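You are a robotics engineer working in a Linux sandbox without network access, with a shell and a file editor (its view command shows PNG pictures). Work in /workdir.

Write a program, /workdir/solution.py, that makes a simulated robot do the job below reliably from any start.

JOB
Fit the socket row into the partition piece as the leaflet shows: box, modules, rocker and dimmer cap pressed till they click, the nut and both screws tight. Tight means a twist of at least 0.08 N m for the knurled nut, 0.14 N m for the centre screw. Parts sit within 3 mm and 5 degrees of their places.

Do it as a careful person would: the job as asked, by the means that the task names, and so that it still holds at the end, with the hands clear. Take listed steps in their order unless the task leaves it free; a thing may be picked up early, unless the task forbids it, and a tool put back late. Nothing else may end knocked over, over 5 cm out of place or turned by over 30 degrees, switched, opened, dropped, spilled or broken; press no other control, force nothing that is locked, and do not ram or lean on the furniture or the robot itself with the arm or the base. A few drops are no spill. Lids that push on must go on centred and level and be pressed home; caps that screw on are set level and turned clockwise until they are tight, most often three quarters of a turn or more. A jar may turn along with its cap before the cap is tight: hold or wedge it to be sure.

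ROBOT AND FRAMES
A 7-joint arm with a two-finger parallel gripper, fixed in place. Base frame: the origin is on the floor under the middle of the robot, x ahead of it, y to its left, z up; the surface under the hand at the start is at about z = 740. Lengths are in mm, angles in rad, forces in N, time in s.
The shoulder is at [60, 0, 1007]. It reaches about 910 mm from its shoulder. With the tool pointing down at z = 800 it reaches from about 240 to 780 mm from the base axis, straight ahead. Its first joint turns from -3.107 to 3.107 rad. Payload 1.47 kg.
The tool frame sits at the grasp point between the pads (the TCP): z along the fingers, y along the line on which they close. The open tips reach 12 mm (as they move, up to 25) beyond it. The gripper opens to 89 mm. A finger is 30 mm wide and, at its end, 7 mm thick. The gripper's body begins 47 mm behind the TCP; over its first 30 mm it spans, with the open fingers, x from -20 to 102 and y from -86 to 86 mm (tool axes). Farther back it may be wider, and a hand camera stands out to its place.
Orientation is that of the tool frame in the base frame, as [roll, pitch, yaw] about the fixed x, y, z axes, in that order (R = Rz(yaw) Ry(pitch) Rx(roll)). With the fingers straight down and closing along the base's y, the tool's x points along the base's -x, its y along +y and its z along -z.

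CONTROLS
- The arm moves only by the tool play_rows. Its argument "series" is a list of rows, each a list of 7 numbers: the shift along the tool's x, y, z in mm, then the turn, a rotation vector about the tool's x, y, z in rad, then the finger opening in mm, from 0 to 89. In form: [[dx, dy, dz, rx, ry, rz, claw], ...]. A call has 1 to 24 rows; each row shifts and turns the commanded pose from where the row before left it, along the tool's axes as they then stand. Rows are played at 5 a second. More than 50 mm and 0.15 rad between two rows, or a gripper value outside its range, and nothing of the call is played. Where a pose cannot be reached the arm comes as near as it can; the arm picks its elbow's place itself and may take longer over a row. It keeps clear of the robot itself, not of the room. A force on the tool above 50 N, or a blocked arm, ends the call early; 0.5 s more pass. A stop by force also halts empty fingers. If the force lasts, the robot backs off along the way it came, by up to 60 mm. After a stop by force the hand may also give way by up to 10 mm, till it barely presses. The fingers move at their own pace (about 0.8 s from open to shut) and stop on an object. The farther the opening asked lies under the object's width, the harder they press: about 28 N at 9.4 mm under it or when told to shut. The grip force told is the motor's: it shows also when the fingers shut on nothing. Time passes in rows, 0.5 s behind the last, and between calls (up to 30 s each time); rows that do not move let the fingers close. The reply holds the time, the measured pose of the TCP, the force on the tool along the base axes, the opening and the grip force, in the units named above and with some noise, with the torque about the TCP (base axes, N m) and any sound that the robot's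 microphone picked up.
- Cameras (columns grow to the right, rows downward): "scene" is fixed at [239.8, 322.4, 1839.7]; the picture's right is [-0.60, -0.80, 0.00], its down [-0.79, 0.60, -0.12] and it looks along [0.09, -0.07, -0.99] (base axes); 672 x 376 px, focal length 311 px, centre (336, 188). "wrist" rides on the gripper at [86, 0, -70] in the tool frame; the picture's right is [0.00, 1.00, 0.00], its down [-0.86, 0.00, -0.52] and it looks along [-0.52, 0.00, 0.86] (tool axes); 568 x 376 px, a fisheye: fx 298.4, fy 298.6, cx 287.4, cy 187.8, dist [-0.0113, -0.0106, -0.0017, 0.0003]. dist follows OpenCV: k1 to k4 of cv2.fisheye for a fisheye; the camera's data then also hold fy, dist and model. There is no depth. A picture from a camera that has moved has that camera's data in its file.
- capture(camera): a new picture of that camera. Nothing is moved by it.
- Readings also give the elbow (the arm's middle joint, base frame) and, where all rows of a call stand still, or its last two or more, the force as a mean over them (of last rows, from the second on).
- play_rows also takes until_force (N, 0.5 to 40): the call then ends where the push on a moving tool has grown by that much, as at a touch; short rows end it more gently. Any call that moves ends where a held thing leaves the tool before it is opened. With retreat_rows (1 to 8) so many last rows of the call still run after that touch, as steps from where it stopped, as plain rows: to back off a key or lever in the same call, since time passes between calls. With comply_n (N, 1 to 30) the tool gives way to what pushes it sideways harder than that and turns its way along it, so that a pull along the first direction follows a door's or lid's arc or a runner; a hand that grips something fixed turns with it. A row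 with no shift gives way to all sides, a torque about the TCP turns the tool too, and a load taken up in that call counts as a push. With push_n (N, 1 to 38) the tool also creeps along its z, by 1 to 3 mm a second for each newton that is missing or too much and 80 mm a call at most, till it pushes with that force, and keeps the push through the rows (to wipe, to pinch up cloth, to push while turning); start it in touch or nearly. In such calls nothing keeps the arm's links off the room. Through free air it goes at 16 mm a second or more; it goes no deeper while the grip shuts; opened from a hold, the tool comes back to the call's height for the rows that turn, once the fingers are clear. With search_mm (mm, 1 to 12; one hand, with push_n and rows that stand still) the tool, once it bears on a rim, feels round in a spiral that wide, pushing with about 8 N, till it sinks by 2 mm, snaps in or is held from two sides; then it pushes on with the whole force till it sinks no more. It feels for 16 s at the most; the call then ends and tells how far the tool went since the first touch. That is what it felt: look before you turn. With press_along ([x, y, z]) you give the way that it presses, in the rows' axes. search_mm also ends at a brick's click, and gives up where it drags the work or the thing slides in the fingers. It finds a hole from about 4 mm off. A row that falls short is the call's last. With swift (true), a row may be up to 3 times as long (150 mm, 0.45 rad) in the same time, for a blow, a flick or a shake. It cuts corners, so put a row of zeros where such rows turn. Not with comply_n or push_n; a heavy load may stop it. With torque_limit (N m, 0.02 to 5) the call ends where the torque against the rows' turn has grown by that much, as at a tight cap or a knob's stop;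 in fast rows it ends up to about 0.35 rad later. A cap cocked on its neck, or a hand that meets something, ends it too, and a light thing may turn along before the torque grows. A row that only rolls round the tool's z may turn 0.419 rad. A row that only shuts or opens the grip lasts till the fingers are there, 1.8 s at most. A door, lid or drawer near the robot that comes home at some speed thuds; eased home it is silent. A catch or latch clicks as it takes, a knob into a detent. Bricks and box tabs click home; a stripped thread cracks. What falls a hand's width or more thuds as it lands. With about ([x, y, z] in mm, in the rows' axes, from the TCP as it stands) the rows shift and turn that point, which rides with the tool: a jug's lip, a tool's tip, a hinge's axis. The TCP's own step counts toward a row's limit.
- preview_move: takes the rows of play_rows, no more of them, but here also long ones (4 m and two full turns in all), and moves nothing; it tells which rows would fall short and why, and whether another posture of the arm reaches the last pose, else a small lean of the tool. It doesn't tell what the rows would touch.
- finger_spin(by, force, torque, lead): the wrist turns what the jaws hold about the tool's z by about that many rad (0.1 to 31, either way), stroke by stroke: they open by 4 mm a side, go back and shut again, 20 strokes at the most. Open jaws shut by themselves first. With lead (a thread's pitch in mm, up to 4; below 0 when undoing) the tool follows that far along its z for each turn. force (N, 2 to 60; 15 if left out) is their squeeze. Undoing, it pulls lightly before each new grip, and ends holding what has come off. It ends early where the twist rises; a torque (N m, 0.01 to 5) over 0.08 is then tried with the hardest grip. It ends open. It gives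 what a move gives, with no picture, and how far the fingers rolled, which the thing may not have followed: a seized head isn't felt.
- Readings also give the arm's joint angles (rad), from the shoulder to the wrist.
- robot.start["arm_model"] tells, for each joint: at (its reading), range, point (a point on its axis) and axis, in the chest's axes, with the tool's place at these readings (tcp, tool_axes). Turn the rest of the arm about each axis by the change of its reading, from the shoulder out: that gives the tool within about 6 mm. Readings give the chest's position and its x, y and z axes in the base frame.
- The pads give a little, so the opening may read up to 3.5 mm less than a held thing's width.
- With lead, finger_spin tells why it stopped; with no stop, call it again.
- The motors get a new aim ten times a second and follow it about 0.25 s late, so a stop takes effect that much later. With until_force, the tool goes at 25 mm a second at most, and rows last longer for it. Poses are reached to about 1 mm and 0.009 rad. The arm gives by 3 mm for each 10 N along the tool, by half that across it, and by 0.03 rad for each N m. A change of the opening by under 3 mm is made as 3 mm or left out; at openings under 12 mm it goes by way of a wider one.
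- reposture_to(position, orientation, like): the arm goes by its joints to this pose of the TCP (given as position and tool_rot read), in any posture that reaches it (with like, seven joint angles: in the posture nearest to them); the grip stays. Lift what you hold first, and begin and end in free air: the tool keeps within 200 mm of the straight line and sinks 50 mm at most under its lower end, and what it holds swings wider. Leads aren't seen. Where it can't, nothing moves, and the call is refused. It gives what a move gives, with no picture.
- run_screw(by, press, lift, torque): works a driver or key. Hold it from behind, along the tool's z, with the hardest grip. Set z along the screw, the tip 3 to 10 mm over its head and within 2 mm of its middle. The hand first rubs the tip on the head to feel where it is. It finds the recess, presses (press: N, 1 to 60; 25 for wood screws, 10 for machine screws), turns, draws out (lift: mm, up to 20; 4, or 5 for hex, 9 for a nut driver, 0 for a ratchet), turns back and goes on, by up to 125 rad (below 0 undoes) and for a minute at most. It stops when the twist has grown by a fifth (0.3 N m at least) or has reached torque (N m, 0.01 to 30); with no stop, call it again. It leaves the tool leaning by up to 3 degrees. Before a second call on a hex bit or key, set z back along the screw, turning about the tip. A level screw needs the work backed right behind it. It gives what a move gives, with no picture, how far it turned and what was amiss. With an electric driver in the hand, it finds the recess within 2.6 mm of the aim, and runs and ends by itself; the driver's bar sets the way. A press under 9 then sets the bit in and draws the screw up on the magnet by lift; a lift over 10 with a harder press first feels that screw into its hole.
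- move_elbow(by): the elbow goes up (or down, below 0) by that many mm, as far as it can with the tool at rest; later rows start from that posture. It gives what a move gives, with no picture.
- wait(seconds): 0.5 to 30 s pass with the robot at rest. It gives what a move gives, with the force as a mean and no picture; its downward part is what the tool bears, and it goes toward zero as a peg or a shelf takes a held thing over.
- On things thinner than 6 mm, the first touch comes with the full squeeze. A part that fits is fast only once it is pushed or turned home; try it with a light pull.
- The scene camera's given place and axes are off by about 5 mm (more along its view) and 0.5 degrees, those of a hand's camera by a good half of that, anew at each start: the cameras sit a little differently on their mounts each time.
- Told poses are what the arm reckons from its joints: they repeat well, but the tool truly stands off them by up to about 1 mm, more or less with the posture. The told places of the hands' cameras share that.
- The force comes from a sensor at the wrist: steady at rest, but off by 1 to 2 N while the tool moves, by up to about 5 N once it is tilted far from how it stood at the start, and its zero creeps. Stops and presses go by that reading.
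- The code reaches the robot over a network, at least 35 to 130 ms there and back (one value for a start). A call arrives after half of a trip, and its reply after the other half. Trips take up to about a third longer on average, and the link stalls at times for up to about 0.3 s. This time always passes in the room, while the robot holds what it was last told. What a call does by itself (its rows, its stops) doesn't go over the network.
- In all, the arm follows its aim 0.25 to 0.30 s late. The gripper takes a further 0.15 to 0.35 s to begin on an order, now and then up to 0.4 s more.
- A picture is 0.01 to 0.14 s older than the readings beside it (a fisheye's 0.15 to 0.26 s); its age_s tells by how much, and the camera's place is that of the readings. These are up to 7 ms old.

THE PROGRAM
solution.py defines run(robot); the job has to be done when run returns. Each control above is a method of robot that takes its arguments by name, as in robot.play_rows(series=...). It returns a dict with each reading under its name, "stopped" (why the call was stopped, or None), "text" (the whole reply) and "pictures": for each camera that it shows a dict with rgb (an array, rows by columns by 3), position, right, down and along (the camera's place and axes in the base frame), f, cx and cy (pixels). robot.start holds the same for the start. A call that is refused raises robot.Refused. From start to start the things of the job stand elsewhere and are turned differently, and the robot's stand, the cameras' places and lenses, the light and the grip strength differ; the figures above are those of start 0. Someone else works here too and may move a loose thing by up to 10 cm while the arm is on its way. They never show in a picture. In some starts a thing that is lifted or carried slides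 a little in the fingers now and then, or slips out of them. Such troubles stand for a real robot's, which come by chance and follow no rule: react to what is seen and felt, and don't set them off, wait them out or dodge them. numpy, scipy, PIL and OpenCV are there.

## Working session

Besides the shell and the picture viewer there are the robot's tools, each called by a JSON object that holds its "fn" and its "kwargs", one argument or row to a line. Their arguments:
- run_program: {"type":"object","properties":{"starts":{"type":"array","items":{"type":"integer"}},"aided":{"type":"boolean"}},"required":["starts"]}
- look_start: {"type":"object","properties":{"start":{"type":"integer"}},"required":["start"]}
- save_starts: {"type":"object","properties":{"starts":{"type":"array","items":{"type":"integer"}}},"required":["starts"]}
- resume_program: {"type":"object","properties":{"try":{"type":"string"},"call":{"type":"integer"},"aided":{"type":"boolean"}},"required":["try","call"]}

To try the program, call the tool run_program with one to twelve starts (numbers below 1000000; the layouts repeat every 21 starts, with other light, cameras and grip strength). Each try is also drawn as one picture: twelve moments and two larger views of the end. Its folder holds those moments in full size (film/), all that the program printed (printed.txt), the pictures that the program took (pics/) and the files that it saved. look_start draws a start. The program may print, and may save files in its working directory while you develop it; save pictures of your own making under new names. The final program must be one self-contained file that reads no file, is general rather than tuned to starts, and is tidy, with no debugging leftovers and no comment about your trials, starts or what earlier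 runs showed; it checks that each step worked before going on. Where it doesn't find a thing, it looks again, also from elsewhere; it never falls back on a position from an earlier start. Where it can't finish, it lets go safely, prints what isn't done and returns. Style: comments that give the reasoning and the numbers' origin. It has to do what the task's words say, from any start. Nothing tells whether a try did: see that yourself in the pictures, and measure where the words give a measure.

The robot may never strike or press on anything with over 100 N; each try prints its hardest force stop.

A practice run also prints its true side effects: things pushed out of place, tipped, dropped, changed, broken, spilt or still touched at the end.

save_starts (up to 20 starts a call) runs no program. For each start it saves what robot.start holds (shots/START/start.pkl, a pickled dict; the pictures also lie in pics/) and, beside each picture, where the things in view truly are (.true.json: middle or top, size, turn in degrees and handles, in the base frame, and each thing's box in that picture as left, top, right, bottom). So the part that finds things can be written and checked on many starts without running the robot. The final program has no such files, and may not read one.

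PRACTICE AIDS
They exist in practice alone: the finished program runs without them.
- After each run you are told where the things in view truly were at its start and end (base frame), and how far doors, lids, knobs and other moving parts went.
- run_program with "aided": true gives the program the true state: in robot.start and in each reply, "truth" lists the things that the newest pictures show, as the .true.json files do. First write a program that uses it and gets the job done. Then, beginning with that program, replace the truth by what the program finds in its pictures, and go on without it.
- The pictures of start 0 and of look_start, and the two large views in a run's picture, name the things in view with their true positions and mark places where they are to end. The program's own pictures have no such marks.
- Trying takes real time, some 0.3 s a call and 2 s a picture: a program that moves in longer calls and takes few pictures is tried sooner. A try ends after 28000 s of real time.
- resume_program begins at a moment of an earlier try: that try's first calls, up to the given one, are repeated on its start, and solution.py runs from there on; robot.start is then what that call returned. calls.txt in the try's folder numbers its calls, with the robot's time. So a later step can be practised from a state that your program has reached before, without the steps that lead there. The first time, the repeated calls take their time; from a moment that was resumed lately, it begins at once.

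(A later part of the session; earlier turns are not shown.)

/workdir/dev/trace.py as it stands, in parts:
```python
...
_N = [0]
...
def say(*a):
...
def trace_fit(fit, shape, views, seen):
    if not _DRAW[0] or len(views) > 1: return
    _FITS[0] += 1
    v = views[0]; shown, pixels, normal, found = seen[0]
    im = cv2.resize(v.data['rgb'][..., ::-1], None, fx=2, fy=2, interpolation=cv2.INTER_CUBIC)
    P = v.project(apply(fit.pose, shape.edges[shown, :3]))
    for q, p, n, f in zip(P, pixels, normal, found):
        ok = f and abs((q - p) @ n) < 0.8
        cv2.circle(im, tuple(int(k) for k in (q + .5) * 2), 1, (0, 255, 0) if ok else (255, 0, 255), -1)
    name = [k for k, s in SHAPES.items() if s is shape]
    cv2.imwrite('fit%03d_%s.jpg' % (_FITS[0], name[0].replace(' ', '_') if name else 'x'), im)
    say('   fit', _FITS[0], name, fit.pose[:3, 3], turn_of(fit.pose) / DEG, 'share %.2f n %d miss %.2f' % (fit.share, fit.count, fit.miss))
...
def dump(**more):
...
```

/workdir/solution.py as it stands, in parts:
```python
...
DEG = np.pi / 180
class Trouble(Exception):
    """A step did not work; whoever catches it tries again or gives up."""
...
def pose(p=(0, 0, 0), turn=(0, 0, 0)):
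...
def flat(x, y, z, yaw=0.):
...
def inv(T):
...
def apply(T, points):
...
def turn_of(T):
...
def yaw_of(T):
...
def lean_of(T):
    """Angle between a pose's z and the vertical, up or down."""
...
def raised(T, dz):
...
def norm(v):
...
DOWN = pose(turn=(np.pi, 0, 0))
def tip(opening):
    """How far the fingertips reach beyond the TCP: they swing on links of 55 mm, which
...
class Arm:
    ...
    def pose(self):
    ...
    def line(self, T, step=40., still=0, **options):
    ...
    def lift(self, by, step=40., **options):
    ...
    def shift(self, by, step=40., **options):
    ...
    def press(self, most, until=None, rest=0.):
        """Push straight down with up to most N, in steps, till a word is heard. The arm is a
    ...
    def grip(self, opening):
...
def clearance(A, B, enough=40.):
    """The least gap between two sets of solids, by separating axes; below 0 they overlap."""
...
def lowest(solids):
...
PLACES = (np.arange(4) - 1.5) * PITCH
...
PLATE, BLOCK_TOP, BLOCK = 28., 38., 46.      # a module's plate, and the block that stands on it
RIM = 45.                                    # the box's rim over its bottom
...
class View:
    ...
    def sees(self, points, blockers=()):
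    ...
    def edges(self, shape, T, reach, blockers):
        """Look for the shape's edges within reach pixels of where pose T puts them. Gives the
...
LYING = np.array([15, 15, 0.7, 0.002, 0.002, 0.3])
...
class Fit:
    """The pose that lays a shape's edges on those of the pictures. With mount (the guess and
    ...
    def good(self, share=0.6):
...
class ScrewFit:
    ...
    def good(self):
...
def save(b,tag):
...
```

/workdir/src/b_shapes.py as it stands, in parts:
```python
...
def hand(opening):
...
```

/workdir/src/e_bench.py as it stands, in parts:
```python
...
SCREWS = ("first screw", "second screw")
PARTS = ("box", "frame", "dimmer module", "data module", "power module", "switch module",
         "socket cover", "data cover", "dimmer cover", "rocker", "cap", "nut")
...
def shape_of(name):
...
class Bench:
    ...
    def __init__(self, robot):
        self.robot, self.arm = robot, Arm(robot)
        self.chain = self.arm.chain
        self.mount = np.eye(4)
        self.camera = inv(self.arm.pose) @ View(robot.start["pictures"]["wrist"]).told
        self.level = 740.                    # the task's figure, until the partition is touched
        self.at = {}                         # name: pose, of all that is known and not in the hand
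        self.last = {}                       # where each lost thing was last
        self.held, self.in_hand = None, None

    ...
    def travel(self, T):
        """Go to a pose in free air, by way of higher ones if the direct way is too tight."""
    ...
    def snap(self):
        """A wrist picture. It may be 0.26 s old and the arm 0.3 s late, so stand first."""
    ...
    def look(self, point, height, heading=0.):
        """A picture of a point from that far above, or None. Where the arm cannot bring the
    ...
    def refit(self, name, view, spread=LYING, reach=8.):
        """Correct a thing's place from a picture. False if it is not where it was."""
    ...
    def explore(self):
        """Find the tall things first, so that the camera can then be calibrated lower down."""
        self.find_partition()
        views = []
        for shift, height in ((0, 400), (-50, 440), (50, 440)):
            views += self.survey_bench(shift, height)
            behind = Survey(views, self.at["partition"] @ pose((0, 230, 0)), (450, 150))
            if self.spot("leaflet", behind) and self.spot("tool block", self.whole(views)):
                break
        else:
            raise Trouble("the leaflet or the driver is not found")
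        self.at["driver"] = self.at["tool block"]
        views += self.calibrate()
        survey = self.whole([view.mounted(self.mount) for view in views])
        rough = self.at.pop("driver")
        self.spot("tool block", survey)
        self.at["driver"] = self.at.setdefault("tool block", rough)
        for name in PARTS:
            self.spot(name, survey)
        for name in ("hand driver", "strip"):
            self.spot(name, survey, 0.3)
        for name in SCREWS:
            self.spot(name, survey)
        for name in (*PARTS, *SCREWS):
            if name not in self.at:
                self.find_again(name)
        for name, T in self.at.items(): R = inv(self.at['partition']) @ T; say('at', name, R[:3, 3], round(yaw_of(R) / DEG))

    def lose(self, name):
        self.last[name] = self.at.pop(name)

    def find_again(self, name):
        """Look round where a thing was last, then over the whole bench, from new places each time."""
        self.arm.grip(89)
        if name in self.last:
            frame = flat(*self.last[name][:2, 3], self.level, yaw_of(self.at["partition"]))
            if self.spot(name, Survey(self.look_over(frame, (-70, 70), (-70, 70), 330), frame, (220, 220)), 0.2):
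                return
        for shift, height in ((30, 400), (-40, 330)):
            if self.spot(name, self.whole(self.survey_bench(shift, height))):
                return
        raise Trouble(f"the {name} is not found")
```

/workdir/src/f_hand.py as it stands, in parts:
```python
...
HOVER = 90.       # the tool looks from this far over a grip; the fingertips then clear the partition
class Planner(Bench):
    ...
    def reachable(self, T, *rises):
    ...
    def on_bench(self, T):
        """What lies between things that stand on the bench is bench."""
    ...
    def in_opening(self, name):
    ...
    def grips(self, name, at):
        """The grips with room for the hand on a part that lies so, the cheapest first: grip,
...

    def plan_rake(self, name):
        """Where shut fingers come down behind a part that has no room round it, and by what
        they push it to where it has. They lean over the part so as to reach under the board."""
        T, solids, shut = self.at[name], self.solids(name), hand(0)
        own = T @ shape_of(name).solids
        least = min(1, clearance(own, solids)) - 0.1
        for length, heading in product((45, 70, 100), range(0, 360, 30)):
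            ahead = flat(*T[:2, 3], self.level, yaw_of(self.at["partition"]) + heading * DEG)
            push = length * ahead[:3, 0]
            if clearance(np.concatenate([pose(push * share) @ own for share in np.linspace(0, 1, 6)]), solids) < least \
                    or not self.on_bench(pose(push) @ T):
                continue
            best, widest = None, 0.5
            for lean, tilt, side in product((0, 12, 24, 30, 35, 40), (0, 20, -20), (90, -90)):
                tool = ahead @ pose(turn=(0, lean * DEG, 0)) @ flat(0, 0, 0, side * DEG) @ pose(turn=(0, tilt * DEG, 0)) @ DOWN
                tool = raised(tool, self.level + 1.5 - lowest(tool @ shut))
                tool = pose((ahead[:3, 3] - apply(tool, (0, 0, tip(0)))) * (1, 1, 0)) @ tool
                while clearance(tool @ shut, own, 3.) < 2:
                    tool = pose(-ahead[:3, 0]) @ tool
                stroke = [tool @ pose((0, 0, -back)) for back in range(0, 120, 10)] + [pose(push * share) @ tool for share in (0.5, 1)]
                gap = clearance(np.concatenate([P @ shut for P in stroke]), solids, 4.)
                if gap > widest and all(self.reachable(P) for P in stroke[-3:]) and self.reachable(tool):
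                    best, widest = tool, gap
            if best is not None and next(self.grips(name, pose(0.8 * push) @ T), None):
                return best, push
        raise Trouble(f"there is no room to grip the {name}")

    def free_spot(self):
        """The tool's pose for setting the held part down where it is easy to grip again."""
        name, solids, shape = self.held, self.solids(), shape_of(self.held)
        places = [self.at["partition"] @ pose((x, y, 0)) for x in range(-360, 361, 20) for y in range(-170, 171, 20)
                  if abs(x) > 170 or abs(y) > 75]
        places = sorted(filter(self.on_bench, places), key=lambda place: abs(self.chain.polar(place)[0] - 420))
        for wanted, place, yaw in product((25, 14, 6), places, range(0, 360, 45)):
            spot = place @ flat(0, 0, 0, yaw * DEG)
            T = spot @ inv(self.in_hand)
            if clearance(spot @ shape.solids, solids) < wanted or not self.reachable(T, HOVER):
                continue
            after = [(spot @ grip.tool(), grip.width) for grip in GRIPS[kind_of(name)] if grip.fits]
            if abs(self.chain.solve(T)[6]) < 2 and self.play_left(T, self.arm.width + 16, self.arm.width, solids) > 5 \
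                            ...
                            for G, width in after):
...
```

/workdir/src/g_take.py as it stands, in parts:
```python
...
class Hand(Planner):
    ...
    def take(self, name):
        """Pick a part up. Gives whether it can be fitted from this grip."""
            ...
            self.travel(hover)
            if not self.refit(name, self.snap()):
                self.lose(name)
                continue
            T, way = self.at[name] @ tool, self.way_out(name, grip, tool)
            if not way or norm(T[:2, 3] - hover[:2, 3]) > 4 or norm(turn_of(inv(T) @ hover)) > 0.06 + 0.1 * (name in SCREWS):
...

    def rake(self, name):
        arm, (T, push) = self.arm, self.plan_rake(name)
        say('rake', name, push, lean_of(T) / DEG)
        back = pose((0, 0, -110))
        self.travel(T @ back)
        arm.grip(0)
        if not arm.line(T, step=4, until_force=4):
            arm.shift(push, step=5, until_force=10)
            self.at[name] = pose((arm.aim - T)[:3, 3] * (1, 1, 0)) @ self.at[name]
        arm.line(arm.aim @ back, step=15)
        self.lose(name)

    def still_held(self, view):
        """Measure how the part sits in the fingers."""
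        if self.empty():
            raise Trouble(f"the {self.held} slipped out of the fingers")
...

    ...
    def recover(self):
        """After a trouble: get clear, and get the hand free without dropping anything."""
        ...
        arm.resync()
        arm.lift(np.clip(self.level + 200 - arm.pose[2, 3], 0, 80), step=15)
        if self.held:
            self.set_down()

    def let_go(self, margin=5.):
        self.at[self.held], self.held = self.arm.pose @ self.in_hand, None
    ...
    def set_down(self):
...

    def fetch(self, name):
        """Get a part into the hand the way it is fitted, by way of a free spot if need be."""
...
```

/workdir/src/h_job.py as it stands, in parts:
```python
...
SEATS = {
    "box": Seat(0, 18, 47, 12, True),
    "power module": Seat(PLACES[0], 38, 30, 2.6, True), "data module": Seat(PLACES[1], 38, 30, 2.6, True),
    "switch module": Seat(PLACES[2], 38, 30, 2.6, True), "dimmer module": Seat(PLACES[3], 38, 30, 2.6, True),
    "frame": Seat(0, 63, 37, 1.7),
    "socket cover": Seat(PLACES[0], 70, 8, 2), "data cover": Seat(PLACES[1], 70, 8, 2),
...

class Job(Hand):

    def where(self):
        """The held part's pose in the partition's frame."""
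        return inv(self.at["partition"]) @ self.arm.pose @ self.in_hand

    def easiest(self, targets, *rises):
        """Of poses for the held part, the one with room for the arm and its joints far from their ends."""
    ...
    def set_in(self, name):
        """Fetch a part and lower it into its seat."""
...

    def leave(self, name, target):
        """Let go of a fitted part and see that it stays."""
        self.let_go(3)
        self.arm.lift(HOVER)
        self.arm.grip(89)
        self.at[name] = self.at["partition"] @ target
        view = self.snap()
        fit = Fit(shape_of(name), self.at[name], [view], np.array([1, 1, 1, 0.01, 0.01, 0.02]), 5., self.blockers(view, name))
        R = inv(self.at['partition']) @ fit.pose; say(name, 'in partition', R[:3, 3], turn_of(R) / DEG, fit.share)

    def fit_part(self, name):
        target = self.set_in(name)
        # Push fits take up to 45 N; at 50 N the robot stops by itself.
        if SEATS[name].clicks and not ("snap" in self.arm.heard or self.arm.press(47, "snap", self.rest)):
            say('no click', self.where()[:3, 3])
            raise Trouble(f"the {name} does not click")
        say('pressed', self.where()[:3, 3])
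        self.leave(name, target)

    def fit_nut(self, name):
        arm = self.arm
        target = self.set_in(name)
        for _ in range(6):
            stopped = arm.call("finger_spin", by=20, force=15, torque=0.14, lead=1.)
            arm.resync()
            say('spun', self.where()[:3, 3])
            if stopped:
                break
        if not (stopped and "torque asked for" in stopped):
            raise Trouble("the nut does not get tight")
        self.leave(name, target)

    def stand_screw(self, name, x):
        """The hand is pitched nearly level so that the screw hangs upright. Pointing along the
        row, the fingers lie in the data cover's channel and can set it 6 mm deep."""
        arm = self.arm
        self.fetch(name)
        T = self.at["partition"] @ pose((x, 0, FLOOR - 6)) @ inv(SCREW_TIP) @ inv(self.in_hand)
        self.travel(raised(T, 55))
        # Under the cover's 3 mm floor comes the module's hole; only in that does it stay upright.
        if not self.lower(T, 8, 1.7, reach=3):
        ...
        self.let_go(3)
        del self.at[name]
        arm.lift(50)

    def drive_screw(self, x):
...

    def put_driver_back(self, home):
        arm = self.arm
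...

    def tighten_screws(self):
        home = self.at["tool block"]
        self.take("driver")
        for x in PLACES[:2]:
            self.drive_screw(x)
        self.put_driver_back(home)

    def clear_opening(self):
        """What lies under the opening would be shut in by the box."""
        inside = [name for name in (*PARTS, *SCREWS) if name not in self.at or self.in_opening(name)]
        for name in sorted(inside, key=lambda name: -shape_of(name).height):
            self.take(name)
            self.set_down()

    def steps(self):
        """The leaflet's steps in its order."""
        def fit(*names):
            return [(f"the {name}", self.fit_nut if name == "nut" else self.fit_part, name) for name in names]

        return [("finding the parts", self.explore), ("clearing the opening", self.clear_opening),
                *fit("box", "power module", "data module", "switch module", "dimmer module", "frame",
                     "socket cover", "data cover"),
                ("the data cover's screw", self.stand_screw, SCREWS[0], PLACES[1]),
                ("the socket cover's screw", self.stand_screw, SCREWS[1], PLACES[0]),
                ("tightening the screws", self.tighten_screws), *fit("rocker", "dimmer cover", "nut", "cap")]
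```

```bash
cd /workdir && cat > dev/ed.py <<'E'
def sub(f,a,b):
    f='/workdir/src/'+f if '/' not in f else f
    s=open(f).read(); assert s.count(a)==1,(f,a[:60],s.count(a)); open(f,'w').write(s.replace(a,b))
def between_(f,a,b,new):
    """replace from the start of a up to (not including) b; b None = end of file"""
    f='/workdir/src/'+f if '/' not in f else f
    s=open(f).read(); assert s.count(a)==1,(f,a,s.count(a)); i=s.index(a); j=s.index(b,i+1) if b else len(s); open(f,'w').write(s[:i]+new+s[j:])
E
cd dev && python3 - <<'E'
from ed import *
between_('f_hand.py','    def plan_rake(self, name):','    def free_spot','''    def plan_rake(self, name):
        """Where shut fingers come down behind a part that has no room round it, and by what
        they push it to where it has. They lean over the part so as to reach under the board;
        where even so they cannot get behind it, they come down on top and drag it."""
        T, solids, shut = self.at[name], self.solids(name), hand(0)
        own = T @ shape_of(name).solids
        least = min(1, clearance(own, solids)) - 0.1
        for short, length, heading in product((0, 4, 8, 12, 16), (45, 70, 100), range(0, 360, 30)):
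            ahead = flat(*T[:2, 3], self.level, yaw_of(self.at["partition"]) + heading * DEG)
            push = length * ahead[:3, 0]
            if clearance(np.concatenate([pose(push * share) @ own for share in np.linspace(0, 1, 6)]), solids) < least \\
                    or not self.on_bench(pose(push) @ T):
                continue
            best, widest = None, 1.
            for lean, side in product((0, 12, 24, 30, 35, 40), (90, -90)):
                tool = ahead @ pose(turn=(0, lean * DEG, 0)) @ flat(0, 0, 0, side * DEG) @ DOWN @ pose((0, 0, -tip(0)))
                tool = raised(tool, self.level + 1.5 - lowest(tool @ shut))
                while clearance(tool @ shut, own, 3.) < 2:
                    tool = pose(-ahead[:3, 0]) @ tool
                tool = pose(short * ahead[:3, 0]) @ tool
                stroke = [tool @ pose((0, 0, -back)) for back in range(0, 120, 10)] + [pose(push * share) @ tool for share in (0.5, 1)]
                gap = clearance(np.concatenate([P @ shut for P in stroke]), solids, 4.)
                if gap > widest and all(self.reachable(P) for P in (tool, *stroke[-3:])):
                    best, widest = tool, gap
            if best is not None and next(self.grips(name, pose(0.8 * push) @ T), None):
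                return best, push
        raise Trouble(f"there is no room to grip the {name}")

''')
between_('g_take.py','    def rake(self, name):','    def still_held','''    def rake(self, name):
        arm, (T, push) = self.arm, self.plan_rake(name)
        say('rake', name, push, lean_of(T) / DEG)
        back = pose((0, 0, -110))
        self.travel(T @ back)
        arm.grip(0)
        landed = arm.line(T @ pose((0, 0, -20)), step=5, until_force=4) or arm.line(T, step=2, until_force=3)
        if arm.aim[2, 3] - T[2, 3] < shape_of(name).height + 2:
            arm.lift(-2 * bool(landed))
            arm.shift(push, step=5, until_force=12)
            self.at[name] = pose((arm.aim - T)[:3, 3] * (1, 1, 0)) @ self.at[name]
        arm.line(arm.aim @ back, step=15)
        self.lose(name)

''')
sub('g_take.py','''            if name not in self.at:
                self.find_again(name)
''','''            self.account_for(name)
''')
sub('g_take.py','''            if not self.refit(name, self.snap()):
                self.lose(name)
                continue
''','''            if not self.check_round(name, self.snap()):
                continue
''')
sub('g_take.py','''                    self.lose(name)
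                    if len(way)''','''                    del self.at[name]
                    if len(way)''')
sub('g_take.py','''        if self.held:
            self.set_down()

    def let_go''','''        if self.held == "driver":
            self.put_driver_back()
        elif self.held:
            self.set_down()

    def let_go''')
sub('g_take.py','''    def fetch(self, name):''','''    def put_driver_back(self):
        arm, home = self.arm, self.at["tool block"]
        self.travel(raised(home @ inv(self.in_hand), HOVER))
        self.still_held(self.snap())
        T = home @ inv(self.in_hand)
        for aside in [(0, 0)] + [(3 * np.cos(a), 3 * np.sin(a)) for a in np.arange(6) * np.pi / 3]:
            aim = pose((*aside, 0)) @ T
            arm.line(raised(aim, 72), until_force=4)
            arm.line(raised(aim, -3), step=4, until_force=4)
            say('driver down', arm.pose[2, 3] - T[2, 3])
            if arm.pose[2, 3] - T[2, 3] < 6:
                self.let_go(8)
                self.at["driver"] = home
                arm.lift(HOVER)
                return
        raise Trouble("the driver does not go into its block")

    def fetch(self, name):''')
between_('h_job.py','    def put_driver_back(self, home):','    def steps(self):','''    def tighten_screws(self):
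        self.take("driver")
        for name, x in zip(SCREWS, PLACES[1::-1]):
            if name not in self.tight:
                self.drive_screw(x)
                self.tight.add(name)
        self.put_driver_back()

    def clear_opening(self):
        """What lies under the opening would be shut in by the box. One part may be in the way of another."""
        for name in sorted((*PARTS, *SCREWS), key=lambda name: -shape_of(name).height) * 2:
            if name in self.at and self.in_opening(name):
                self.attempt(lambda: (self.take(name), self.set_down()), tries=2)
        self.account_for("box")
        if any(self.in_opening(name) for name in (*PARTS, *SCREWS) if name in self.at):
            raise Trouble("a part lies under the opening")

    def attempt(self, step, *arguments, tries=4):
        """Try a step till it works. Gives None then, else the last trouble."""
        for _ in range(tries):
            try:
                step(*arguments)
                return None
            except Trouble as error:
                trouble = error
                say('TROUBLE', trouble); print('TROUBLE', trouble); save(self, 'trouble%d' % _N[0])
            for _ in range(3):
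                try:
                    self.recover()
                    break
                except Trouble as error:
                    say('TROUBLE in recover', error); print('TROUBLE in recover', error)
            else:
                break
        return trouble

''')
between_('h_job.py','    def leave(self, name, target):','    def fit_nut','''    def leave(self, name, target):
        """Let go of a fitted part and see that it stays, within the task's 3 mm and 5 degrees."""
        if self.held:
            self.let_go(3)
        self.arm.lift(HOVER)
        self.arm.grip(89)
        self.at[name] = self.at["partition"] @ target
        view = self.snap()
        fit = Fit(shape_of(name), self.at[name], [view], np.array([1, 1, 1, 0.01, 0.01, 0.02]), 5., self.blockers(view, name))
        off = inv(self.at[name]) @ fit.pose
        say(name, 'off its place', off[:3, 3], turn_of(off) / DEG, fit.share)
        if not fit.good(0.4):
            self.lose(name)
            raise Trouble(f"the {name} is not seen in its place")
        if norm(off[:3, 3]) > 3 or norm(turn_of(off)) > 5 * DEG:
            self.at[name] = fit.pose
            raise Trouble(f"the {name} sits askew")
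        self.fitted.add(name)

    def press_home(self, name):
        """Where a part slides in the grip before it clicks, press on its top with the fingertips.
        On a module they stand apart, to both sides of what rises from its middle."""
        arm, opening = self.arm, 20 * ("module" in name)
        top = {"box": RIM - 3}.get(name, BLOCK_TOP if opening else shape_of(name).height)
        self.let_go(3)
        part = self.at[name]
        T = flat(*part[:2, 3], part[2, 3] + top + tip(opening), yaw_of(arm.aim)) @ DOWN
        arm.line(raised(T, 25), step=10)
        arm.grip(opening)
        arm.line(raised(T, -8), step=2, until_force=5)
        return arm.press(47, "snap", self.rest)

    def fit_part(self, name):
        arm, target = self.arm, self.set_in(name)
        # Push fits take up to 45 N; at 50 N the robot stops by itself.
        if SEATS[name].clicks and not ("snap" in arm.heard or arm.press(47, "snap", self.rest) or self.press_home(name)):
            raise Trouble(f"the {name} does not click")
        self.leave(name, target)

''')
sub('h_job.py','''class Job(Hand):
''','''class Job(Hand):

    def __init__(self, robot):
        super().__init__(robot)
        self.rest = 0.                       # the upward force told in free air, just over a seat
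        self.tight = set()
''')
sub('h_job.py','''        self.let_go(3)
        del self.at[name]
        arm.lift(50)
''','''        self.let_go(3)
        self.fitted.add(name)
        arm.lift(50)
        view = self.look(self.at[name][:3, 3], 230)
''')
sub('e_bench.py','''        self.last = {}                       # where each lost thing was last
''','''        self.last = {}                       # where things were last that have to be looked for
        self.fitted = set()
''')
sub('e_bench.py','''            if name not in self.at:
                self.find_again(name)
        for name, T''','''            if name not in self.at:
                # It may be hidden by another part, and is looked for again when its turn comes.
                with suppress(Trouble):
                    self.find_again(name)
        for name, T''')
sub('e_bench.py','''            frame = flat(*self.last[name][:2, 3], self.level''','''            frame = flat(*self.last.pop(name)[:2, 3], self.level''')
sub('e_bench.py','''    def find_again(self, name):''','''    def account_for(self, name):
        """Find what has been lost sight of, so that nothing unknown lies in the way."""
        for other in set(self.last) - {name}:
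            with suppress(Trouble):
                self.find_again(other)
        if name not in self.at:
            self.find_again(name)

    def check_round(self, name, view):
        """Correct a thing's place from a picture, and see whether the parts round it still lie
        as they did; someone may have moved one. Gives whether all is as known."""
        for other in set(PARTS) & set(self.at) - self.fitted - {name}:
            T, shape = self.at[other], shape_of(other)
            blockers = self.solids(other)
            if norm((T - self.at[name])[:2, 3]) < 200 and view.sees(apply(T, shape.edges[:, :3]), blockers).mean() > 0.8:
                fit = Fit(shape, T, [view], LYING, 4., blockers)
                if fit.count >= 20 and not fit.good(0.3):
                    say('moved?', other, fit.share)
                    self.lose(other)
        if not self.refit(name, view):
            self.lose(name)
        return not self.last

    def find_again(self, name):''')
E
cat > t7.py <<'E'
def go(b,first=None,last=None):
    steps=b.steps()
    if first: steps=steps[[s[0] for s in steps].index(first)+1:]
    for what,step,*a in steps:
        t=b.attempt(step,*a)
        if t: print('FAILED',what,t); return
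        save(b,what)
        if what==last: return
    print('ALL DONE')
def run(robot):
  try: go(Job(robot))
  finally: dump()
E
sed -i 's/^    if not _DRAW\[0\] or len(views) > 1: return/    if not _DRAW[0] or len(views) > 1 or __import__("sys")._getframe(2).f_code.co_name=="check_round": return/' trace.py
python3 plan.py 9 6 2; cd ..; ./build.sh dev/t7.py; python3 -m pyflakes solution.py 2>&1 | head
```

```text
9 22s *cap(-3,11,-72°) fit h165 lean0 op52 way2; second screw(129,-1,-33°) RAKE lean40 [-70.  -0.]; *second screw(59,-1,-33°) stage h135 lean0 op31 way2
6 11s rocker(-81,-3,77°) RAKE lean30 [45.  0.]; *rocker(-36,-3,77°) fit h0 lean0 op71 way2; *first screw(25,-8,45°) stage h30 lean0 op23 way2
2 5s nut(100,4,-150°) RAKE lean30 [-45.   0.]; *nut(55,4,-150°) fit h240 lean0 op37 way2
python3.13: No module named pyflakes
```

{"fn": "run_program", "kwargs": {
  "starts": [22,23,27,30,32,33,36,39]
}}

```text
start 22: the program ran to its end; ended at 789 s after 507 calls; force stops 1, the hardest at 159 N; side effects: fitting rack power is still touched; picture: runs/037_start22/film.png
truly, at the start (base frame, mm): four-way frame middle [434.0, 228.0, 746.0], turned -9.0 degrees; socket cover middle [342.0, 369.0, 747.0], turned -72.0 degrees; data cover middle [620.0, 341.0, 747.0], turned -100.0 degrees; dimmer cover middle [489.0, 343.0, 744.0], turned -99.0 degrees; cavity box middle [341.0, -58.0, 765.0], turned -87.0 degrees; power module middle [457.0, -218.0, 759.0], turned -164.0 degrees; data module middle [349.0, -361.0, 759.0], turned -89.0 degrees; switch module middle [454.0, -336.0, 759.0], turned 72.0 degrees; dimmer module middle [335.0, -261.0, 770.0], turned -95.0 degrees; switch rocker middle [622.0, 113.0, 747.0], turned -2.0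 degrees; knurled nut middle [638.0, -395.0, 744.0], turned 67.0 degrees; dimmer cap middle [503.0, -30.0, 751.0], turned -130.0 degrees; centre screw middle [289.0, -322.0, 744.0], turned 101.0 degrees; centre screw middle [575.0, -358.0, 744.0], turned 142.0 degrees; electric cross screwdriver middle [595.0, 429.0, 899.0], turned 0.0 degrees; way bar (green end pushed in: it drives in; red: o middle [595.0, 424.0, 848.0], slid to 5.0 (shut -5.0, open 5.0)
truly, at the end (base frame, mm): four-way frame middle [495.0, -10.0, 809.0], turned -90.0 degrees; socket cover middle [495.0, 97.0, 817.0], turned -90.0 degrees; data cover middle [489.0, -11.0, 823.0], turned 91.0 degrees; dimmer cover middle [489.0, 343.0, 744.0], turned -99.0 degrees; data module middle [495.0, 26.0, 797.0], turned -90.0 degrees; switch module middle [495.0, -46.0, 797.0], turned 90.0 degrees; dimmer module middle [495.0, -117.0, 808.0], turned -90.0 degrees; switch rocker middle [622.0, 113.0, 747.0], turned -2.0 degrees; knurled nut middle [638.0, -395.0, 744.0], turned 67.0 degrees; dimmer cap middle [366.0, 150.0, 751.0], turned -130.0 degrees; centre screw middle [495.0, 96.0, 819.0], turned 99.0 degrees; electric cross screwdriver middle [596.0, 428.0, 963.0], turned -1.0 degrees; way bar (green end pushed in: it drives in; red: o middle [598.0, 422.0, 912.0], slid to 5.0 (shut -5.0, open 5.0); electric cross screwdriver shaft middle [599.0, 427.0, 859.0], turned to -12963.4 degrees (shut 0.0, open 360.0); tool block middle [587.0, 429.0, 775.0], turned -3.0 degrees; coffee machine breaker middle [490.0, 553.0, 783.0], turned -90.0 degrees
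truly, parts that move: way bar (green end pushed in: it drives in; red: o slides from -5 (shut) to 5 (open) mm: 5 at the start, 5 to 5 on the way, 5 at the end; electric cross screwdriver shaft turns from 0 (shut) to 360 (open) degrees: -0 at the start, -12963.4 to -0 on the way, -12963.4 at the end
TROUBLE the bit finds no recess
TROUBLE the bit finds no recess
TROUBLE in recover the driver does not go into its block
TROUBLE in recover a pose is out of reach
TROUBLE in recover a pose is out of reach
FAILED tightening the screws the bit finds no recess

start 23: the program ran to its end; ended at 1179 s after 635 calls; force stops 1, the hardest at 52 N; side effects: none; picture: runs/037_start23/film.png
truly, at the start (base frame, mm): four-way frame middle [436.0, 235.0, 746.0], turned -180.0 degrees; socket cover middle [333.0, 343.0, 747.0], turned -66.0 degrees; data cover middle [643.0, 148.0, 747.0], turned 88.0 degrees; dimmer cover middle [666.0, 344.0, 744.0], turned -163.0 degrees; cavity box middle [343.0, -4.0, 765.0], turned -93.0 degrees; power module middle [436.0, -262.0, 759.0], turned 101.0 degrees; data module middle [310.0, -375.0, 759.0], turned 141.0 degrees; switch module middle [431.0, -376.0, 759.0], turned 138.0 degrees; dimmer module middle [329.0, -223.0, 770.0], turned -96.0 degrees; switch rocker middle [634.0, 7.0, 747.0], turned 18.0 degrees; knurled nut middle [500.0, -111.0, 744.0], turned 120.0 degrees; dimmer cap middle [627.0, -292.0, 751.0], turned -60.0 degrees; centre screw middle [310.0, -289.0, 744.0], turned 125.0 degrees
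truly, at the end (base frame, mm): four-way frame middle [495.0, -10.0, 809.0], turned 90.0 degrees; socket cover middle [495.0, 97.0, 817.0], turned -90.0 degrees; data cover middle [495.0, 26.0, 817.0], turned 90.0 degrees; dimmer cover middle [495.0, -116.0, 814.0], turned 0.0 degrees; switch rocker middle [495.0, -45.0, 817.0], turned -90.0 degrees; dimmer cap middle [495.0, -116.0, 831.0], turned -90.0 degrees; centre screw middle [495.0, 25.0, 816.0], turned 90.0 degrees; centre screw middle [495.0, 96.0, 816.0], turned 69.0 degrees; socket row leaflet middle [821.0, -55.0, 873.0], turned -97.0 degrees
truly, parts that move: way bar (green end pushed in: it drives in; red: o slides from -5 (shut) to 5 (open) mm: 5 at the start, 5 to 5 on the way, 5 at the end; electric cross screwdriver shaft turns from 0 (shut) to 360 (open) degrees: -0 at the start, -0 to -0 on the way, -0 at the end
TROUBLE a thing slipped out of the fingers
TROUBLE the rocker does not click
TROUBLE the rocker does not click
ALL DONE

start 27: the program ran to its end; ended at 1045 s after 568 calls; force stops 0; side effects: none; picture: runs/037_start27/film.png
truly, at the start (base frame, mm): four-way frame middle [453.0, 260.0, 746.0], turned -2.0 degrees; socket cover middle [327.0, 377.0, 747.0], turned -55.0 degrees; data cover middle [726.0, 338.0, 747.0], turned 28.0 degrees; dimmer cover middle [616.0, 375.0, 744.0], turned 160.0 degrees; cavity box middle [337.0, 44.0, 765.0], turned -93.0 degrees; power module middle [460.0, -221.0, 759.0], turned -176.0 degrees; data module middle [340.0, -322.0, 759.0], turned 179.0 degrees; switch module middle [445.0, -323.0, 759.0], turned -95.0 degrees; dimmer module middle [306.0, -187.0, 770.0], turned -18.0 degrees; switch rocker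 middle [492.0, 120.0, 747.0], turned -13.0 degrees; knurled nut middle [383.0, -132.0, 744.0], turned 20.0 degrees; dimmer cap middle [619.0, -23.0, 751.0], turned -52.0 degrees; electric cross screwdriver middle [595.0, 479.0, 899.0], turned 0.0 degrees; cross screwdriver middle [400.0, 484.0, 755.0], turned -1.0 degrees; blank module middle [370.0, 558.0, 779.0], turned -90.0 degrees; way bar (green end pushed in: it drives in; red: o middle [595.0, 474.0, 848.0], slid to 5.0 (shut -5.0, open 5.0)
truly, at the end (base frame, mm): four-way frame middle [495.0, 40.0, 809.0], turned 90.0 degrees; socket cover middle [495.0, 146.0, 817.0], turned -90.0 degrees; data cover middle [495.0, 75.0, 817.0], turned 90.0 degrees; dimmer cover middle [495.0, -67.0, 814.0], turned 90.0 degrees; switch rocker middle [495.0, 4.0, 817.0], turned 90.0 degrees; dimmer cap middle [495.0, -67.0, 831.0], turned -72.0 degrees; centre screw middle [495.0, 146.0, 816.0], turned 74.0 degrees; centre screw middle [495.0, 75.0, 816.0], turned 55.0 degrees; socket row leaflet middle [822.0, 21.0, 873.0], turned -94.0 degrees
truly, parts that move: way bar (green end pushed in: it drives in; red: o slides from -5 (shut) to 5 (open) mm: 5 at the start, 5 to 5 on the way, 5 at the end; electric cross screwdriver shaft turns from 0 (shut) to 360 (open) degrees: -0 at the start, -2954.9 to -0 on the way, -2954.9 at the end
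ALL DONE

start 30: the program ran to its end; ended at 651 s after 474 calls; force stops 1, the hardest at 50 N; side effects: none; picture: runs/037_start30/film.png
truly, at the start (base frame, mm): four-way frame middle [470.0, 173.0, 746.0], turned -2.0 degrees; socket cover middle [344.0, 271.0, 747.0], turned 178.0 degrees; data cover middle [516.0, 270.0, 747.0], turned 0.0 degrees; dimmer cover middle [443.0, 291.0, 744.0], turned -92.0 degrees; cavity box middle [342.0, -37.0, 765.0], turned -99.0 degrees; power module middle [682.0, -406.0, 759.0], turned 116.0 degrees; data module middle [334.0, -378.0, 759.0], turned -93.0 degrees; switch module middle [439.0, -329.0, 759.0], turned -178.0 degrees; dimmer module middle [338.0, -267.0, 770.0], turned 16.0 degrees; switch rocker middle [762.0, 251.0, 747.0], turned 117.0 degrees; knurled nut middle [443.0, -422.0, 744.0], turned -5.0 degrees; dimmer cap middle [505.0, -57.0, 751.0], turned -162.0 degrees; centre screw middle [496.0, -186.0, 744.0], turned 57.0 degrees; socket row leaflet middle [800.0, -80.0, 873.0], turned -91.0 degrees
truly, at the end (base frame, mm): four-way frame middle [470.0, 173.0, 746.0], turned -2.0 degrees; socket cover middle [344.0, 271.0, 747.0], turned 178.0 degrees; data cover middle [516.0, 270.0, 747.0], turned 0.0 degrees; dimmer cover middle [443.0, 291.0, 744.0], turned -92.0 degrees; cavity box middle [495.0, -60.0, 783.0], turned -90.0 degrees; power module middle [495.0, 46.0, 797.0], turned 90.0 degrees; data module middle [500.0, -126.0, 819.0], turned 9.0 degrees; switch module middle [439.0, -329.0, 759.0], turned -178.0 degrees; dimmer module middle [338.0, -267.0, 770.0], turned 16.0 degrees; switch rocker middle [762.0, 251.0, 747.0], turned 117.0 degrees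; dimmer cap middle [523.0, -282.0, 751.0], turned 107.0 degrees; centre screw middle [646.0, 3.0, 743.0], turned 39.0 degrees; socket row leaflet middle [800.0, -80.0, 873.0], turned -91.0 degrees
truly, parts that move: way bar (green end pushed in: it drives in; red: o slides from -5 (shut) to 5 (open) mm: 5 at the start, 5 to 5 on the way, 5 at the end; electric cross screwdriver shaft turns from 0 (shut) to 360 (open) degrees: -0 at the start, -0 to -0 on the way, -0 at the end
TROUBLE a thing slipped out of the fingers
TROUBLE a thing slipped out of the fingers
TROUBLE the data module is not found
TROUBLE the data module is not found
TROUBLE the data module is not found
FAILED the data module the data module is not found

start 32: the program ran to its end; ended at 935 s after 387 calls; force stops 0; side effects: none; picture: runs/037_start32/film.png
truly, at the start (base frame, mm): four-way frame middle [257.0, 497.0, 746.0], turned 47.0 degrees; socket cover middle [85.0, 456.0, 747.0], turned 126.0 degrees; data cover middle [196.0, 618.0, 747.0], turned -50.0 degrees; dimmer cover middle [116.0, 541.0, 744.0], turned -60.0 degrees; cavity box middle [303.0, 243.0, 765.0], turned -50.0 degrees; power module middle [529.0, 115.0, 759.0], turned 52.0 degrees; data module middle [556.0, -3.0, 759.0], turned -25.0 degrees; switch module middle [590.0, 194.0, 759.0], turned 40.0 degrees; dimmer module middle [498.0, 270.0, 770.0], turned 47.0 degrees; switch rocker middle [274.0, 672.0, 747.0], turned -147.0 degrees; knurled nut middle [714.0, 123.0, 744.0], turned -155.0 degrees; dimmer cap middle [710.0, 286.0, 751.0], turned -127.0 degrees; centre screw middle [423.0, 92.0, 744.0], turned -60.0 degrees
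truly, at the end (base frame, mm): four-way frame middle [257.0, 497.0, 746.0], turned 47.0 degrees; socket cover middle [85.0, 456.0, 747.0], turned 126.0 degrees; data cover middle [196.0, 618.0, 747.0], turned -50.0 degrees; dimmer cover middle [116.0, 541.0, 744.0], turned -60.0 degrees; cavity box middle [521.0, 462.0, 765.0], turned -45.0 degrees; power module middle [529.0, 115.0, 759.0], turned 52.0 degrees; data module middle [556.0, -3.0, 759.0], turned -25.0 degrees; switch module middle [590.0, 194.0, 759.0], turned 40.0 degrees; dimmer module middle [507.0, 275.0, 773.0], turned 112.0 degrees; switch rocker middle [274.0, 672.0, 747.0], turned -147.0 degrees; knurled nut middle [714.0, 123.0, 744.0], turned -155.0 degrees; dimmer cap middle [710.0, 286.0, 751.0], turned -127.0 degrees; centre screw middle [677.0, 331.0, 744.0], turned 171.0 degrees; socket row leaflet middle [677.0, 559.0, 873.0], turned -44.0 degrees; electric cross screwdriver middle [188.0, 724.0, 899.0], turned 45.0 degrees; tool block middle [188.0, 725.0, 775.0], turned 45.0 degrees
truly, parts that move: way bar (green end pushed in: it drives in; red: o slides from -5 (shut) to 5 (open) mm: 5 at the start, 5 to 5 on the way, 5 at the end; electric cross screwdriver shaft turns from 0 (shut) to 360 (open) degrees: -0 at the start, -0 to -0 on the way, -0 at the end
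TROUBLE reposture_to was refused: it found no way there; nothing moved
TROUBLE in recover reposture_to was refused: it found no way there; nothing moved
TROUBLE in recover reposture_to was refused: it found no way there; nothing moved
TROUBLE in recover reposture_to was refused: it found no way there; nothing moved
TROUBLE the box does not go into its place
TROUBLE the box does not go into its place
TROUBLE the box does not go into its place
TROUBLE the box does not go into its place
FAILED the box the box does not go into its place

start 33: the program ran to its end; ended at 523 s after 404 calls; force stops 0; side effects: none; picture: runs/037_start33/film.png
truly, at the start (base frame, mm): four-way frame middle [252.0, 493.0, 746.0], turned 50.0 degrees; socket cover middle [92.0, 476.0, 747.0], turned 50.0 degrees; data cover middle [221.0, 626.0, 747.0], turned -55.0 degrees; dimmer cover middle [144.0, 566.0, 744.0], turned -39.0 degrees; cavity box middle [350.0, 212.0, 765.0], turned -38.0 degrees; power module middle [531.0, 94.0, 759.0], turned 65.0 degrees; data module middle [565.0, -21.0, 759.0], turned -56.0 degrees; switch module middle [664.0, 78.0, 759.0], turned 39.0 degrees; dimmer module middle [462.0, 28.0, 770.0], turned -43.0 degrees; switch rocker middle [332.0, 750.0, 747.0], turned -64.0 degrees; knurled nut middle [362.0, 407.0, 744.0], turned 74.0 degrees; dimmer cap middle [639.0, 234.0, 751.0], turned 36.0 degrees; socket row leaflet middle [577.0, 586.0, 873.0], turned -47.0 degrees; way bar (green end pushed in: it drives in; red: o middle [192.0, 721.0, 848.0], slid to 5.0 (shut -5.0, open 5.0)
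truly, at the end (base frame, mm): four-way frame middle [252.0, 493.0, 746.0], turned 50.0 degrees; socket cover middle [92.0, 476.0, 747.0], turned 50.0 degrees; data cover middle [221.0, 626.0, 747.0], turned -55.0 degrees; dimmer cover middle [144.0, 566.0, 744.0], turned -39.0 degrees; cavity box middle [428.0, 343.0, 783.0], turned -45.0 degrees; power module middle [352.0, 418.0, 801.0], turned 153.0 degrees; data module middle [565.0, -21.0, 759.0], turned -56.0 degrees; switch module middle [664.0, 78.0, 759.0], turned 39.0 degrees; dimmer module middle [462.0, 28.0, 770.0], turned -43.0 degrees; switch rocker middle [332.0, 750.0, 747.0], turned -64.0 degrees; knurled nut middle [576.0, 178.0, 744.0], turned -23.0 degrees; dimmer cap middle [639.0, 234.0, 751.0], turned 36.0 degrees; centre screw middle [714.0, 260.0, 744.0], turned -34.0 degrees; socket row leaflet middle [577.0, 586.0, 873.0], turned -47.0 degrees
truly, parts that move: way bar (green end pushed in: it drives in; red: o slides from -5 (shut) to 5 (open) mm: 5 at the start, 5 to 5 on the way, 5 at the end; electric cross screwdriver shaft turns from 0 (shut) to 360 (open) degrees: -0 at the start, -0 to -0 on the way, -0 at the end
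TROUBLE a thing slipped out of the fingers
TROUBLE the power module is not found
TROUBLE the power module is not found
TROUBLE the power module is not found
FAILED the power module the power module is not found

start 36: the program ran to its end; ended at 514 s after 391 calls; force stops 0; side effects: none; picture: runs/037_start36/film.png
truly, at the start (base frame, mm): four-way frame middle [323.0, 431.0, 746.0], turned 43.0 degrees; socket cover middle [183.0, 456.0, 747.0], turned 151.0 degrees; data cover middle [379.0, 640.0, 747.0], turned -13.0 degrees; dimmer cover middle [260.0, 540.0, 744.0], turned -12.0 degrees; cavity box middle [417.0, 203.0, 765.0], turned -47.0 degrees; power module middle [689.0, 87.0, 759.0], turned -66.0 degrees; data module middle [645.0, -48.0, 759.0], turned -137.0 degrees; switch module middle [853.0, 184.0, 759.0], turned -158.0 degrees; dimmer module middle [573.0, 40.0, 770.0], turned -88.0 degrees; switch rocker middle [466.0, 571.0, 747.0], turned -134.0 degrees; knurled nut middle [772.0, 284.0, 744.0], turned 20.0 degrees; dimmer cap middle [655.0, 385.0, 751.0], turned -24.0 degrees; electric cross screwdriver middle [294.0, 689.0, 899.0], turned 45.0 degrees; way bar (green end pushed in: it drives in; red: o middle [297.0, 685.0, 848.0], slid to 5.0 (shut -5.0, open 5.0); cross screwdriver middle [166.0, 551.0, 755.0], turned 44.0 degrees; electric cross screwdriver shaft middle [294.0, 689.0, 795.0], turned to -0.0 degrees (shut 0.0, open 360.0)
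truly, at the end (base frame, mm): four-way frame middle [323.0, 431.0, 746.0], turned 43.0 degrees; socket cover middle [183.0, 456.0, 747.0], turned 151.0 degrees; data cover middle [379.0, 640.0, 747.0], turned -13.0 degrees; dimmer cover middle [260.0, 540.0, 744.0], turned -12.0 degrees; cavity box middle [534.0, 308.0, 783.0], turned -45.0 degrees; power module middle [459.0, 383.0, 797.0], turned -45.0 degrees; data module middle [509.0, 333.0, 797.0], turned -45.0 degrees; switch module middle [559.0, 282.0, 797.0], turned -45.0 degrees; dimmer module middle [652.0, 91.0, 772.0], turned -68.0 degrees; switch rocker middle [466.0, 571.0, 747.0], turned -134.0 degrees; knurled nut middle [772.0, 284.0, 744.0], turned 20.0 degrees; dimmer cap middle [655.0, 385.0, 751.0], turned -24.0 degrees; centre screw middle [832.0, 75.0, 744.0], turned -113.0 degrees; socket row leaflet middle [796.0, 494.0, 873.0], turned -50.0 degrees
truly, parts that move: way bar (green end pushed in: it drives in; red: o slides from -5 (shut) to 5 (open) mm: 5 at the start, 5 to 5 on the way, 5 at the end; electric cross screwdriver shaft turns from 0 (shut) to 360 (open) degrees: -0 at the start, -0 to -0 on the way, -0 at the end
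TROUBLE a thing slipped out of the fingers
TROUBLE a thing slipped out of the fingers
TROUBLE the dimmer module is not found
TROUBLE the dimmer module is not found
FAILED the dimmer module the dimmer module is not found

start 39: the program ran to its end; ended at 672 s after 493 calls; force stops 0; side effects: none; picture: runs/037_start39/film.png
truly, at the start (base frame, mm): four-way frame middle [527.0, -194.0, 746.0], turned -46.0 degrees; socket cover middle [493.0, -22.0, 747.0], turned 159.0 degrees; data cover middle [658.0, -175.0, 747.0], turned -150.0 degrees; dimmer cover middle [590.0, -117.0, 744.0], turned 21.0 degrees; cavity box middle [235.0, -262.0, 765.0], turned -132.0 degrees; power module middle [101.0, -585.0, 759.0], turned 94.0 degrees; data module middle [307.0, -743.0, 759.0], turned 125.0 degrees; switch module middle [1.0, -513.0, 759.0], turned -72.0 degrees; dimmer module middle [113.0, -450.0, 770.0], turned -141.0 degrees; switch rocker middle [785.0, -262.0, 747.0], turned 137.0 degrees; knurled nut middle [51.0, -643.0, 744.0], turned -37.0 degrees; dimmer cap middle [341.0, -569.0, 751.0], turned -29.0 degrees; centre screw middle [272.0, -590.0, 744.0], turned -10.0 degrees
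truly, at the end (base frame, mm): four-way frame middle [527.0, -194.0, 746.0], turned -46.0 degrees; socket cover middle [493.0, -22.0, 747.0], turned 159.0 degrees; data cover middle [658.0, -175.0, 747.0], turned -150.0 degrees; dimmer cover middle [590.0, -117.0, 744.0], turned 21.0 degrees; cavity box middle [343.0, -357.0, 783.0], turned -135.0 degrees; power module middle [418.0, -282.0, 797.0], turned 45.0 degrees; data module middle [368.0, -332.0, 797.0], turned 45.0 degrees; switch module middle [318.0, -382.0, 797.0], turned 45.0 degrees; dimmer module middle [199.0, -496.0, 772.0], turned -15.0 degrees; switch rocker middle [785.0, -262.0, 747.0], turned 137.0 degrees; knurled nut middle [51.0, -643.0, 744.0], turned -37.0 degrees; dimmer cap middle [341.0, -569.0, 751.0], turned -29.0 degrees; centre screw middle [272.0, -590.0, 744.0], turned -10.0 degrees; socket row leaflet middle [623.0, -532.0, 873.0], turned -129.0 degrees
truly, parts that move: way bar (green end pushed in: it drives in; red: o slides from -5 (shut) to 5 (open) mm: 5 at the start, 5 to 5 on the way, 5 at the end
TROUBLE a thing slipped out of the fingers
TROUBLE the dimmer module is not found
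TROUBLE the dimmer module is not found
TROUBLE the dimmer module is not found
FAILED the dimmer module the dimmer module is not found
```

```bash
cd /workdir && for s in 23 30 33 36 39; do echo "== $s"; grep -B7 "TROUBLE a thing slipped" runs/037_start$s/trace.txt | grep -v "^--\|TROUBLE" | cut -c1-230 | sed 's/j3 [-0-9.]*//'; done; grep -h "in hand" runs/037_start*/trace.txt | wc -l
```

```text
== 23
   fit 56 ['frame'] [389.84 249.75 740.98] [ 0.09 -0.18 44.36] share 0.90 n 372 miss 0.32
  #262 rows3  t 418.3 [388.3, 250.4, 849.4] F [-0.5, -0.2, 0.6] w 88.8 0.1  
  #263 rows1  t 419.1 [389.7, 249.9, 834.8] F [-0.3, -0.5, 0.5] w 88.8 0.2  
  #264 rows13 {'until_force': 6} t 422.7 [390.4, 249.9, 759.1] F [0.0, -0.1, 0.5] w 88.8 0.0  
  #265 rows3  t 424.5 [390.2, 249.8, 759.2] F [-0.3, -0.3, 0.7] w 81.2 27.5  
  #266 rows4  t 425.9 [389.9, 250.0, 849.3] F [-0.4, -0.4, 0.7] w 80.4 1.3  
  #267 rows1  t 426.4 [390.2, 250.1, 848.6] F [-0.2, -0.2, 0.3] w 70.4 0.0   | stopped in row 1: the held thing left the tool; the commanded pose is now the measured one
== 30
  #179 rows3  t 319.4 [679.9, -405.2, 884.7] F [-0.3, 0.2, 0.0] w 62.1 0.0   | stops so far: 1, the hardest at 50 N
  #180 rows1  t 320.3 [680.7, -406.5, 870.7] F [-0.3, 0.1, -0.3] w 62.1 0.1  stops so far: 1, the hardest at 50 N
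  #181 rows13 {'until_force': 6} t 323.9 [681.4, -405.6, 796.3] F [-0.4, 0.1, 0.0] w 62.1 0.0  stops so far: 1, the hardest at 50 N
  #182 rows3  t 325.8 [681.3, -405.5, 796.3] F [-0.3, 0.1, 0.0] w 46.1 27.6   | stops so far: 1, the hardest at 50 N
  #183 rows4  t 327.2 [680.6, -405.0, 885.6] F [-0.3, 0.1, -1.2] w 46.1 28.1  stops so far: 1, the hardest at 50 N
  #184 reposture_to  t 330.6 [343.0, -159.4, 886.7] F [-0.3, 0.1, -0.8] w 46.1 27.7  stops so far: 1, the hardest at 50 N
  #185 rows2 {'until_force': 8} t 334.4 [343.1, -158.7, 808.0] F [-0.4, 0.3, -0.2] w 32.3 1.6  stops so far: 1, the hardest at 50 N | stopped in row 2: the held thing left the tool; the commanded pose is now the measured on
   fit 26 ['data module'] [ 333.12 -376.77  829.9 ] [ 0.35  0.03 86.88] share 0.77 n 165 miss 0.20
   fit 27 ['data module'] [ 332.54 -376.81  829.77] [ 0.84  0.63 86.83] share 0.78 n 165 miss 0.21
   fit 28 ['data module'] [ 335.02 -376.95  829.77] [ 1.02  0.79 86.84] share 0.57 n 167 miss 0.24
   fit 29 ['data module'] [ 333.68 -376.8   824.68] [ 1.64  1.18 87.3 ] share 0.20 n 168 miss 0.41
   fit 30 ['data module'] [ 338.   -377.3   817.98] [-5.27 -5.25 86.75] share 0.17 n 165 miss 0.13
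in hand [ 0.19 -0.36 53.  ] [  0.28  -0.29 -89.8 ]
  #238 reposture_to  t 403.4 [477.2, -159.4, 899.5] F [1.0, 2.5, 0.1] w 28.5 2.4  stops so far: 1, the hardest at 50 N | stopped: the held thing left the tool; the commanded pose is now the measured one
== 33
  #165 rows3  t 267.2 [561.6, 96.9, 793.3] F [0.0, -0.1, 0.2] w 45.9 27.6  
  #166 rows4  t 268.6 [560.7, 97.3, 884.4] F [-0.1, 0.1, -0.8] w 45.9 27.8  
  #167 rows1  t 269.5 [561.0, 97.4, 884.2] F [-0.1, 0.0, -0.6] w 45.9 27.2  
  #168 capture 37 power module
   fit 13 ['power module'] [560.07  97.16 830.97] [-0.04 -0.11 64.26] share 0.95 n 139 miss 0.14
in hand [-0.63  0.7  53.23] [ -0.17   0.14 -89.76]
  #169 reposture_to  t 271.5 [355.8, 418.8, 907.4] F [-0.1, -0.1, 0.1] w 25.1 1.9  stopped: the held thing left the tool; the commanded pose is now the measured one
== 36
   fit 39 ['dimmer module'] [573.92  40.12 740.35] [-0.02 -0.02 91.56] share 1.00 n 137 miss 0.14
   squared 1.6133945
  #200 rows3  t 309.9 [572.7, 40.3, 882.7] F [0.8, 0.3, 0.1] w 62.0 0.1  
  #201 rows1  t 310.7 [573.8, 40.1, 868.5] F [1.3, 0.1, -0.1] w 62.0 0.0  
  #202 rows13 {'until_force': 6} t 314.3 [573.9, 40.3, 793.2] F [1.0, 0.3, 0.1] w 62.0 0.2  
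  #203 rows3  t 316.1 [573.9, 40.2, 793.4] F [1.0, 0.1, 0.1] w 46.0 28.1  
  #204 rows4  t 317.5 [573.4, 39.9, 882.8] F [1.0, 0.3, 0.0] w 34.1 1.2  stopped in row 4: the held thing left the tool; the commanded pose is now the measured one
   fit 41 ['dimmer module'] [574.64  51.   829.77] [ 0.17  0.3  81.06] share 0.73 n 105 miss 0.42
   fit 42 ['dimmer module'] [574.14  51.08 829.57] [ 0.63  0.66 81.14] share 0.76 n 106 miss 0.26
   fit 43 ['dimmer module'] [578.21  50.22 828.22] [-4.22 -3.48 81.21] share 0.50 n 106 miss 0.41
   fit 44 ['dimmer module'] [577.59  48.44 823.25] [-2.73 -2.22 81.26] share 0.31 n 106 miss 0.46
   fit 45 ['dimmer module'] [574.65  50.22 816.78] [ 0.71  0.79 81.37] share 0.21 n 121 miss 0.50
in hand [ 0.66 -0.69 53.03] [  0.22  -0.25 -89.77]
  #230 reposture_to  t 347.3 [603.9, 170.0, 900.0] F [-0.4, 3.5, 0.0] w 34.1 1.4  stopped: the held thing left the tool; the commanded pose is now the measured one
== 39
   squared 0.8066133
  #246 rows3  t 406.9 [112.4, -448.9, 883.0] F [-0.1, -0.1, 0.0] w 62.0 0.1  
  #247 rows1  t 407.7 [112.7, -449.5, 867.9] F [0.2, -0.1, -0.1] w 62.0 0.1  
  #248 rows13 {'until_force': 6} t 411.3 [112.8, -449.1, 792.1] F [0.2, -0.4, -0.2] w 62.0 0.1  
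  #249 rows3  t 413.7 [112.3, -449.1, 792.3] F [0.2, 0.0, 0.3] w 46.0 28.0  
  #250 rows4  t 415.1 [112.4, -448.4, 882.3] F [-0.2, 0.4, 0.6] w 44.4 18.7  
  #251 rows1  t 415.5 [112.5, -448.7, 882.8] F [0.2, -0.2, -0.2] w 31.9 1.8   | heard: thud | stopped in row 1: the held thing left the tool; the commanded pose is now the measured one
169
```

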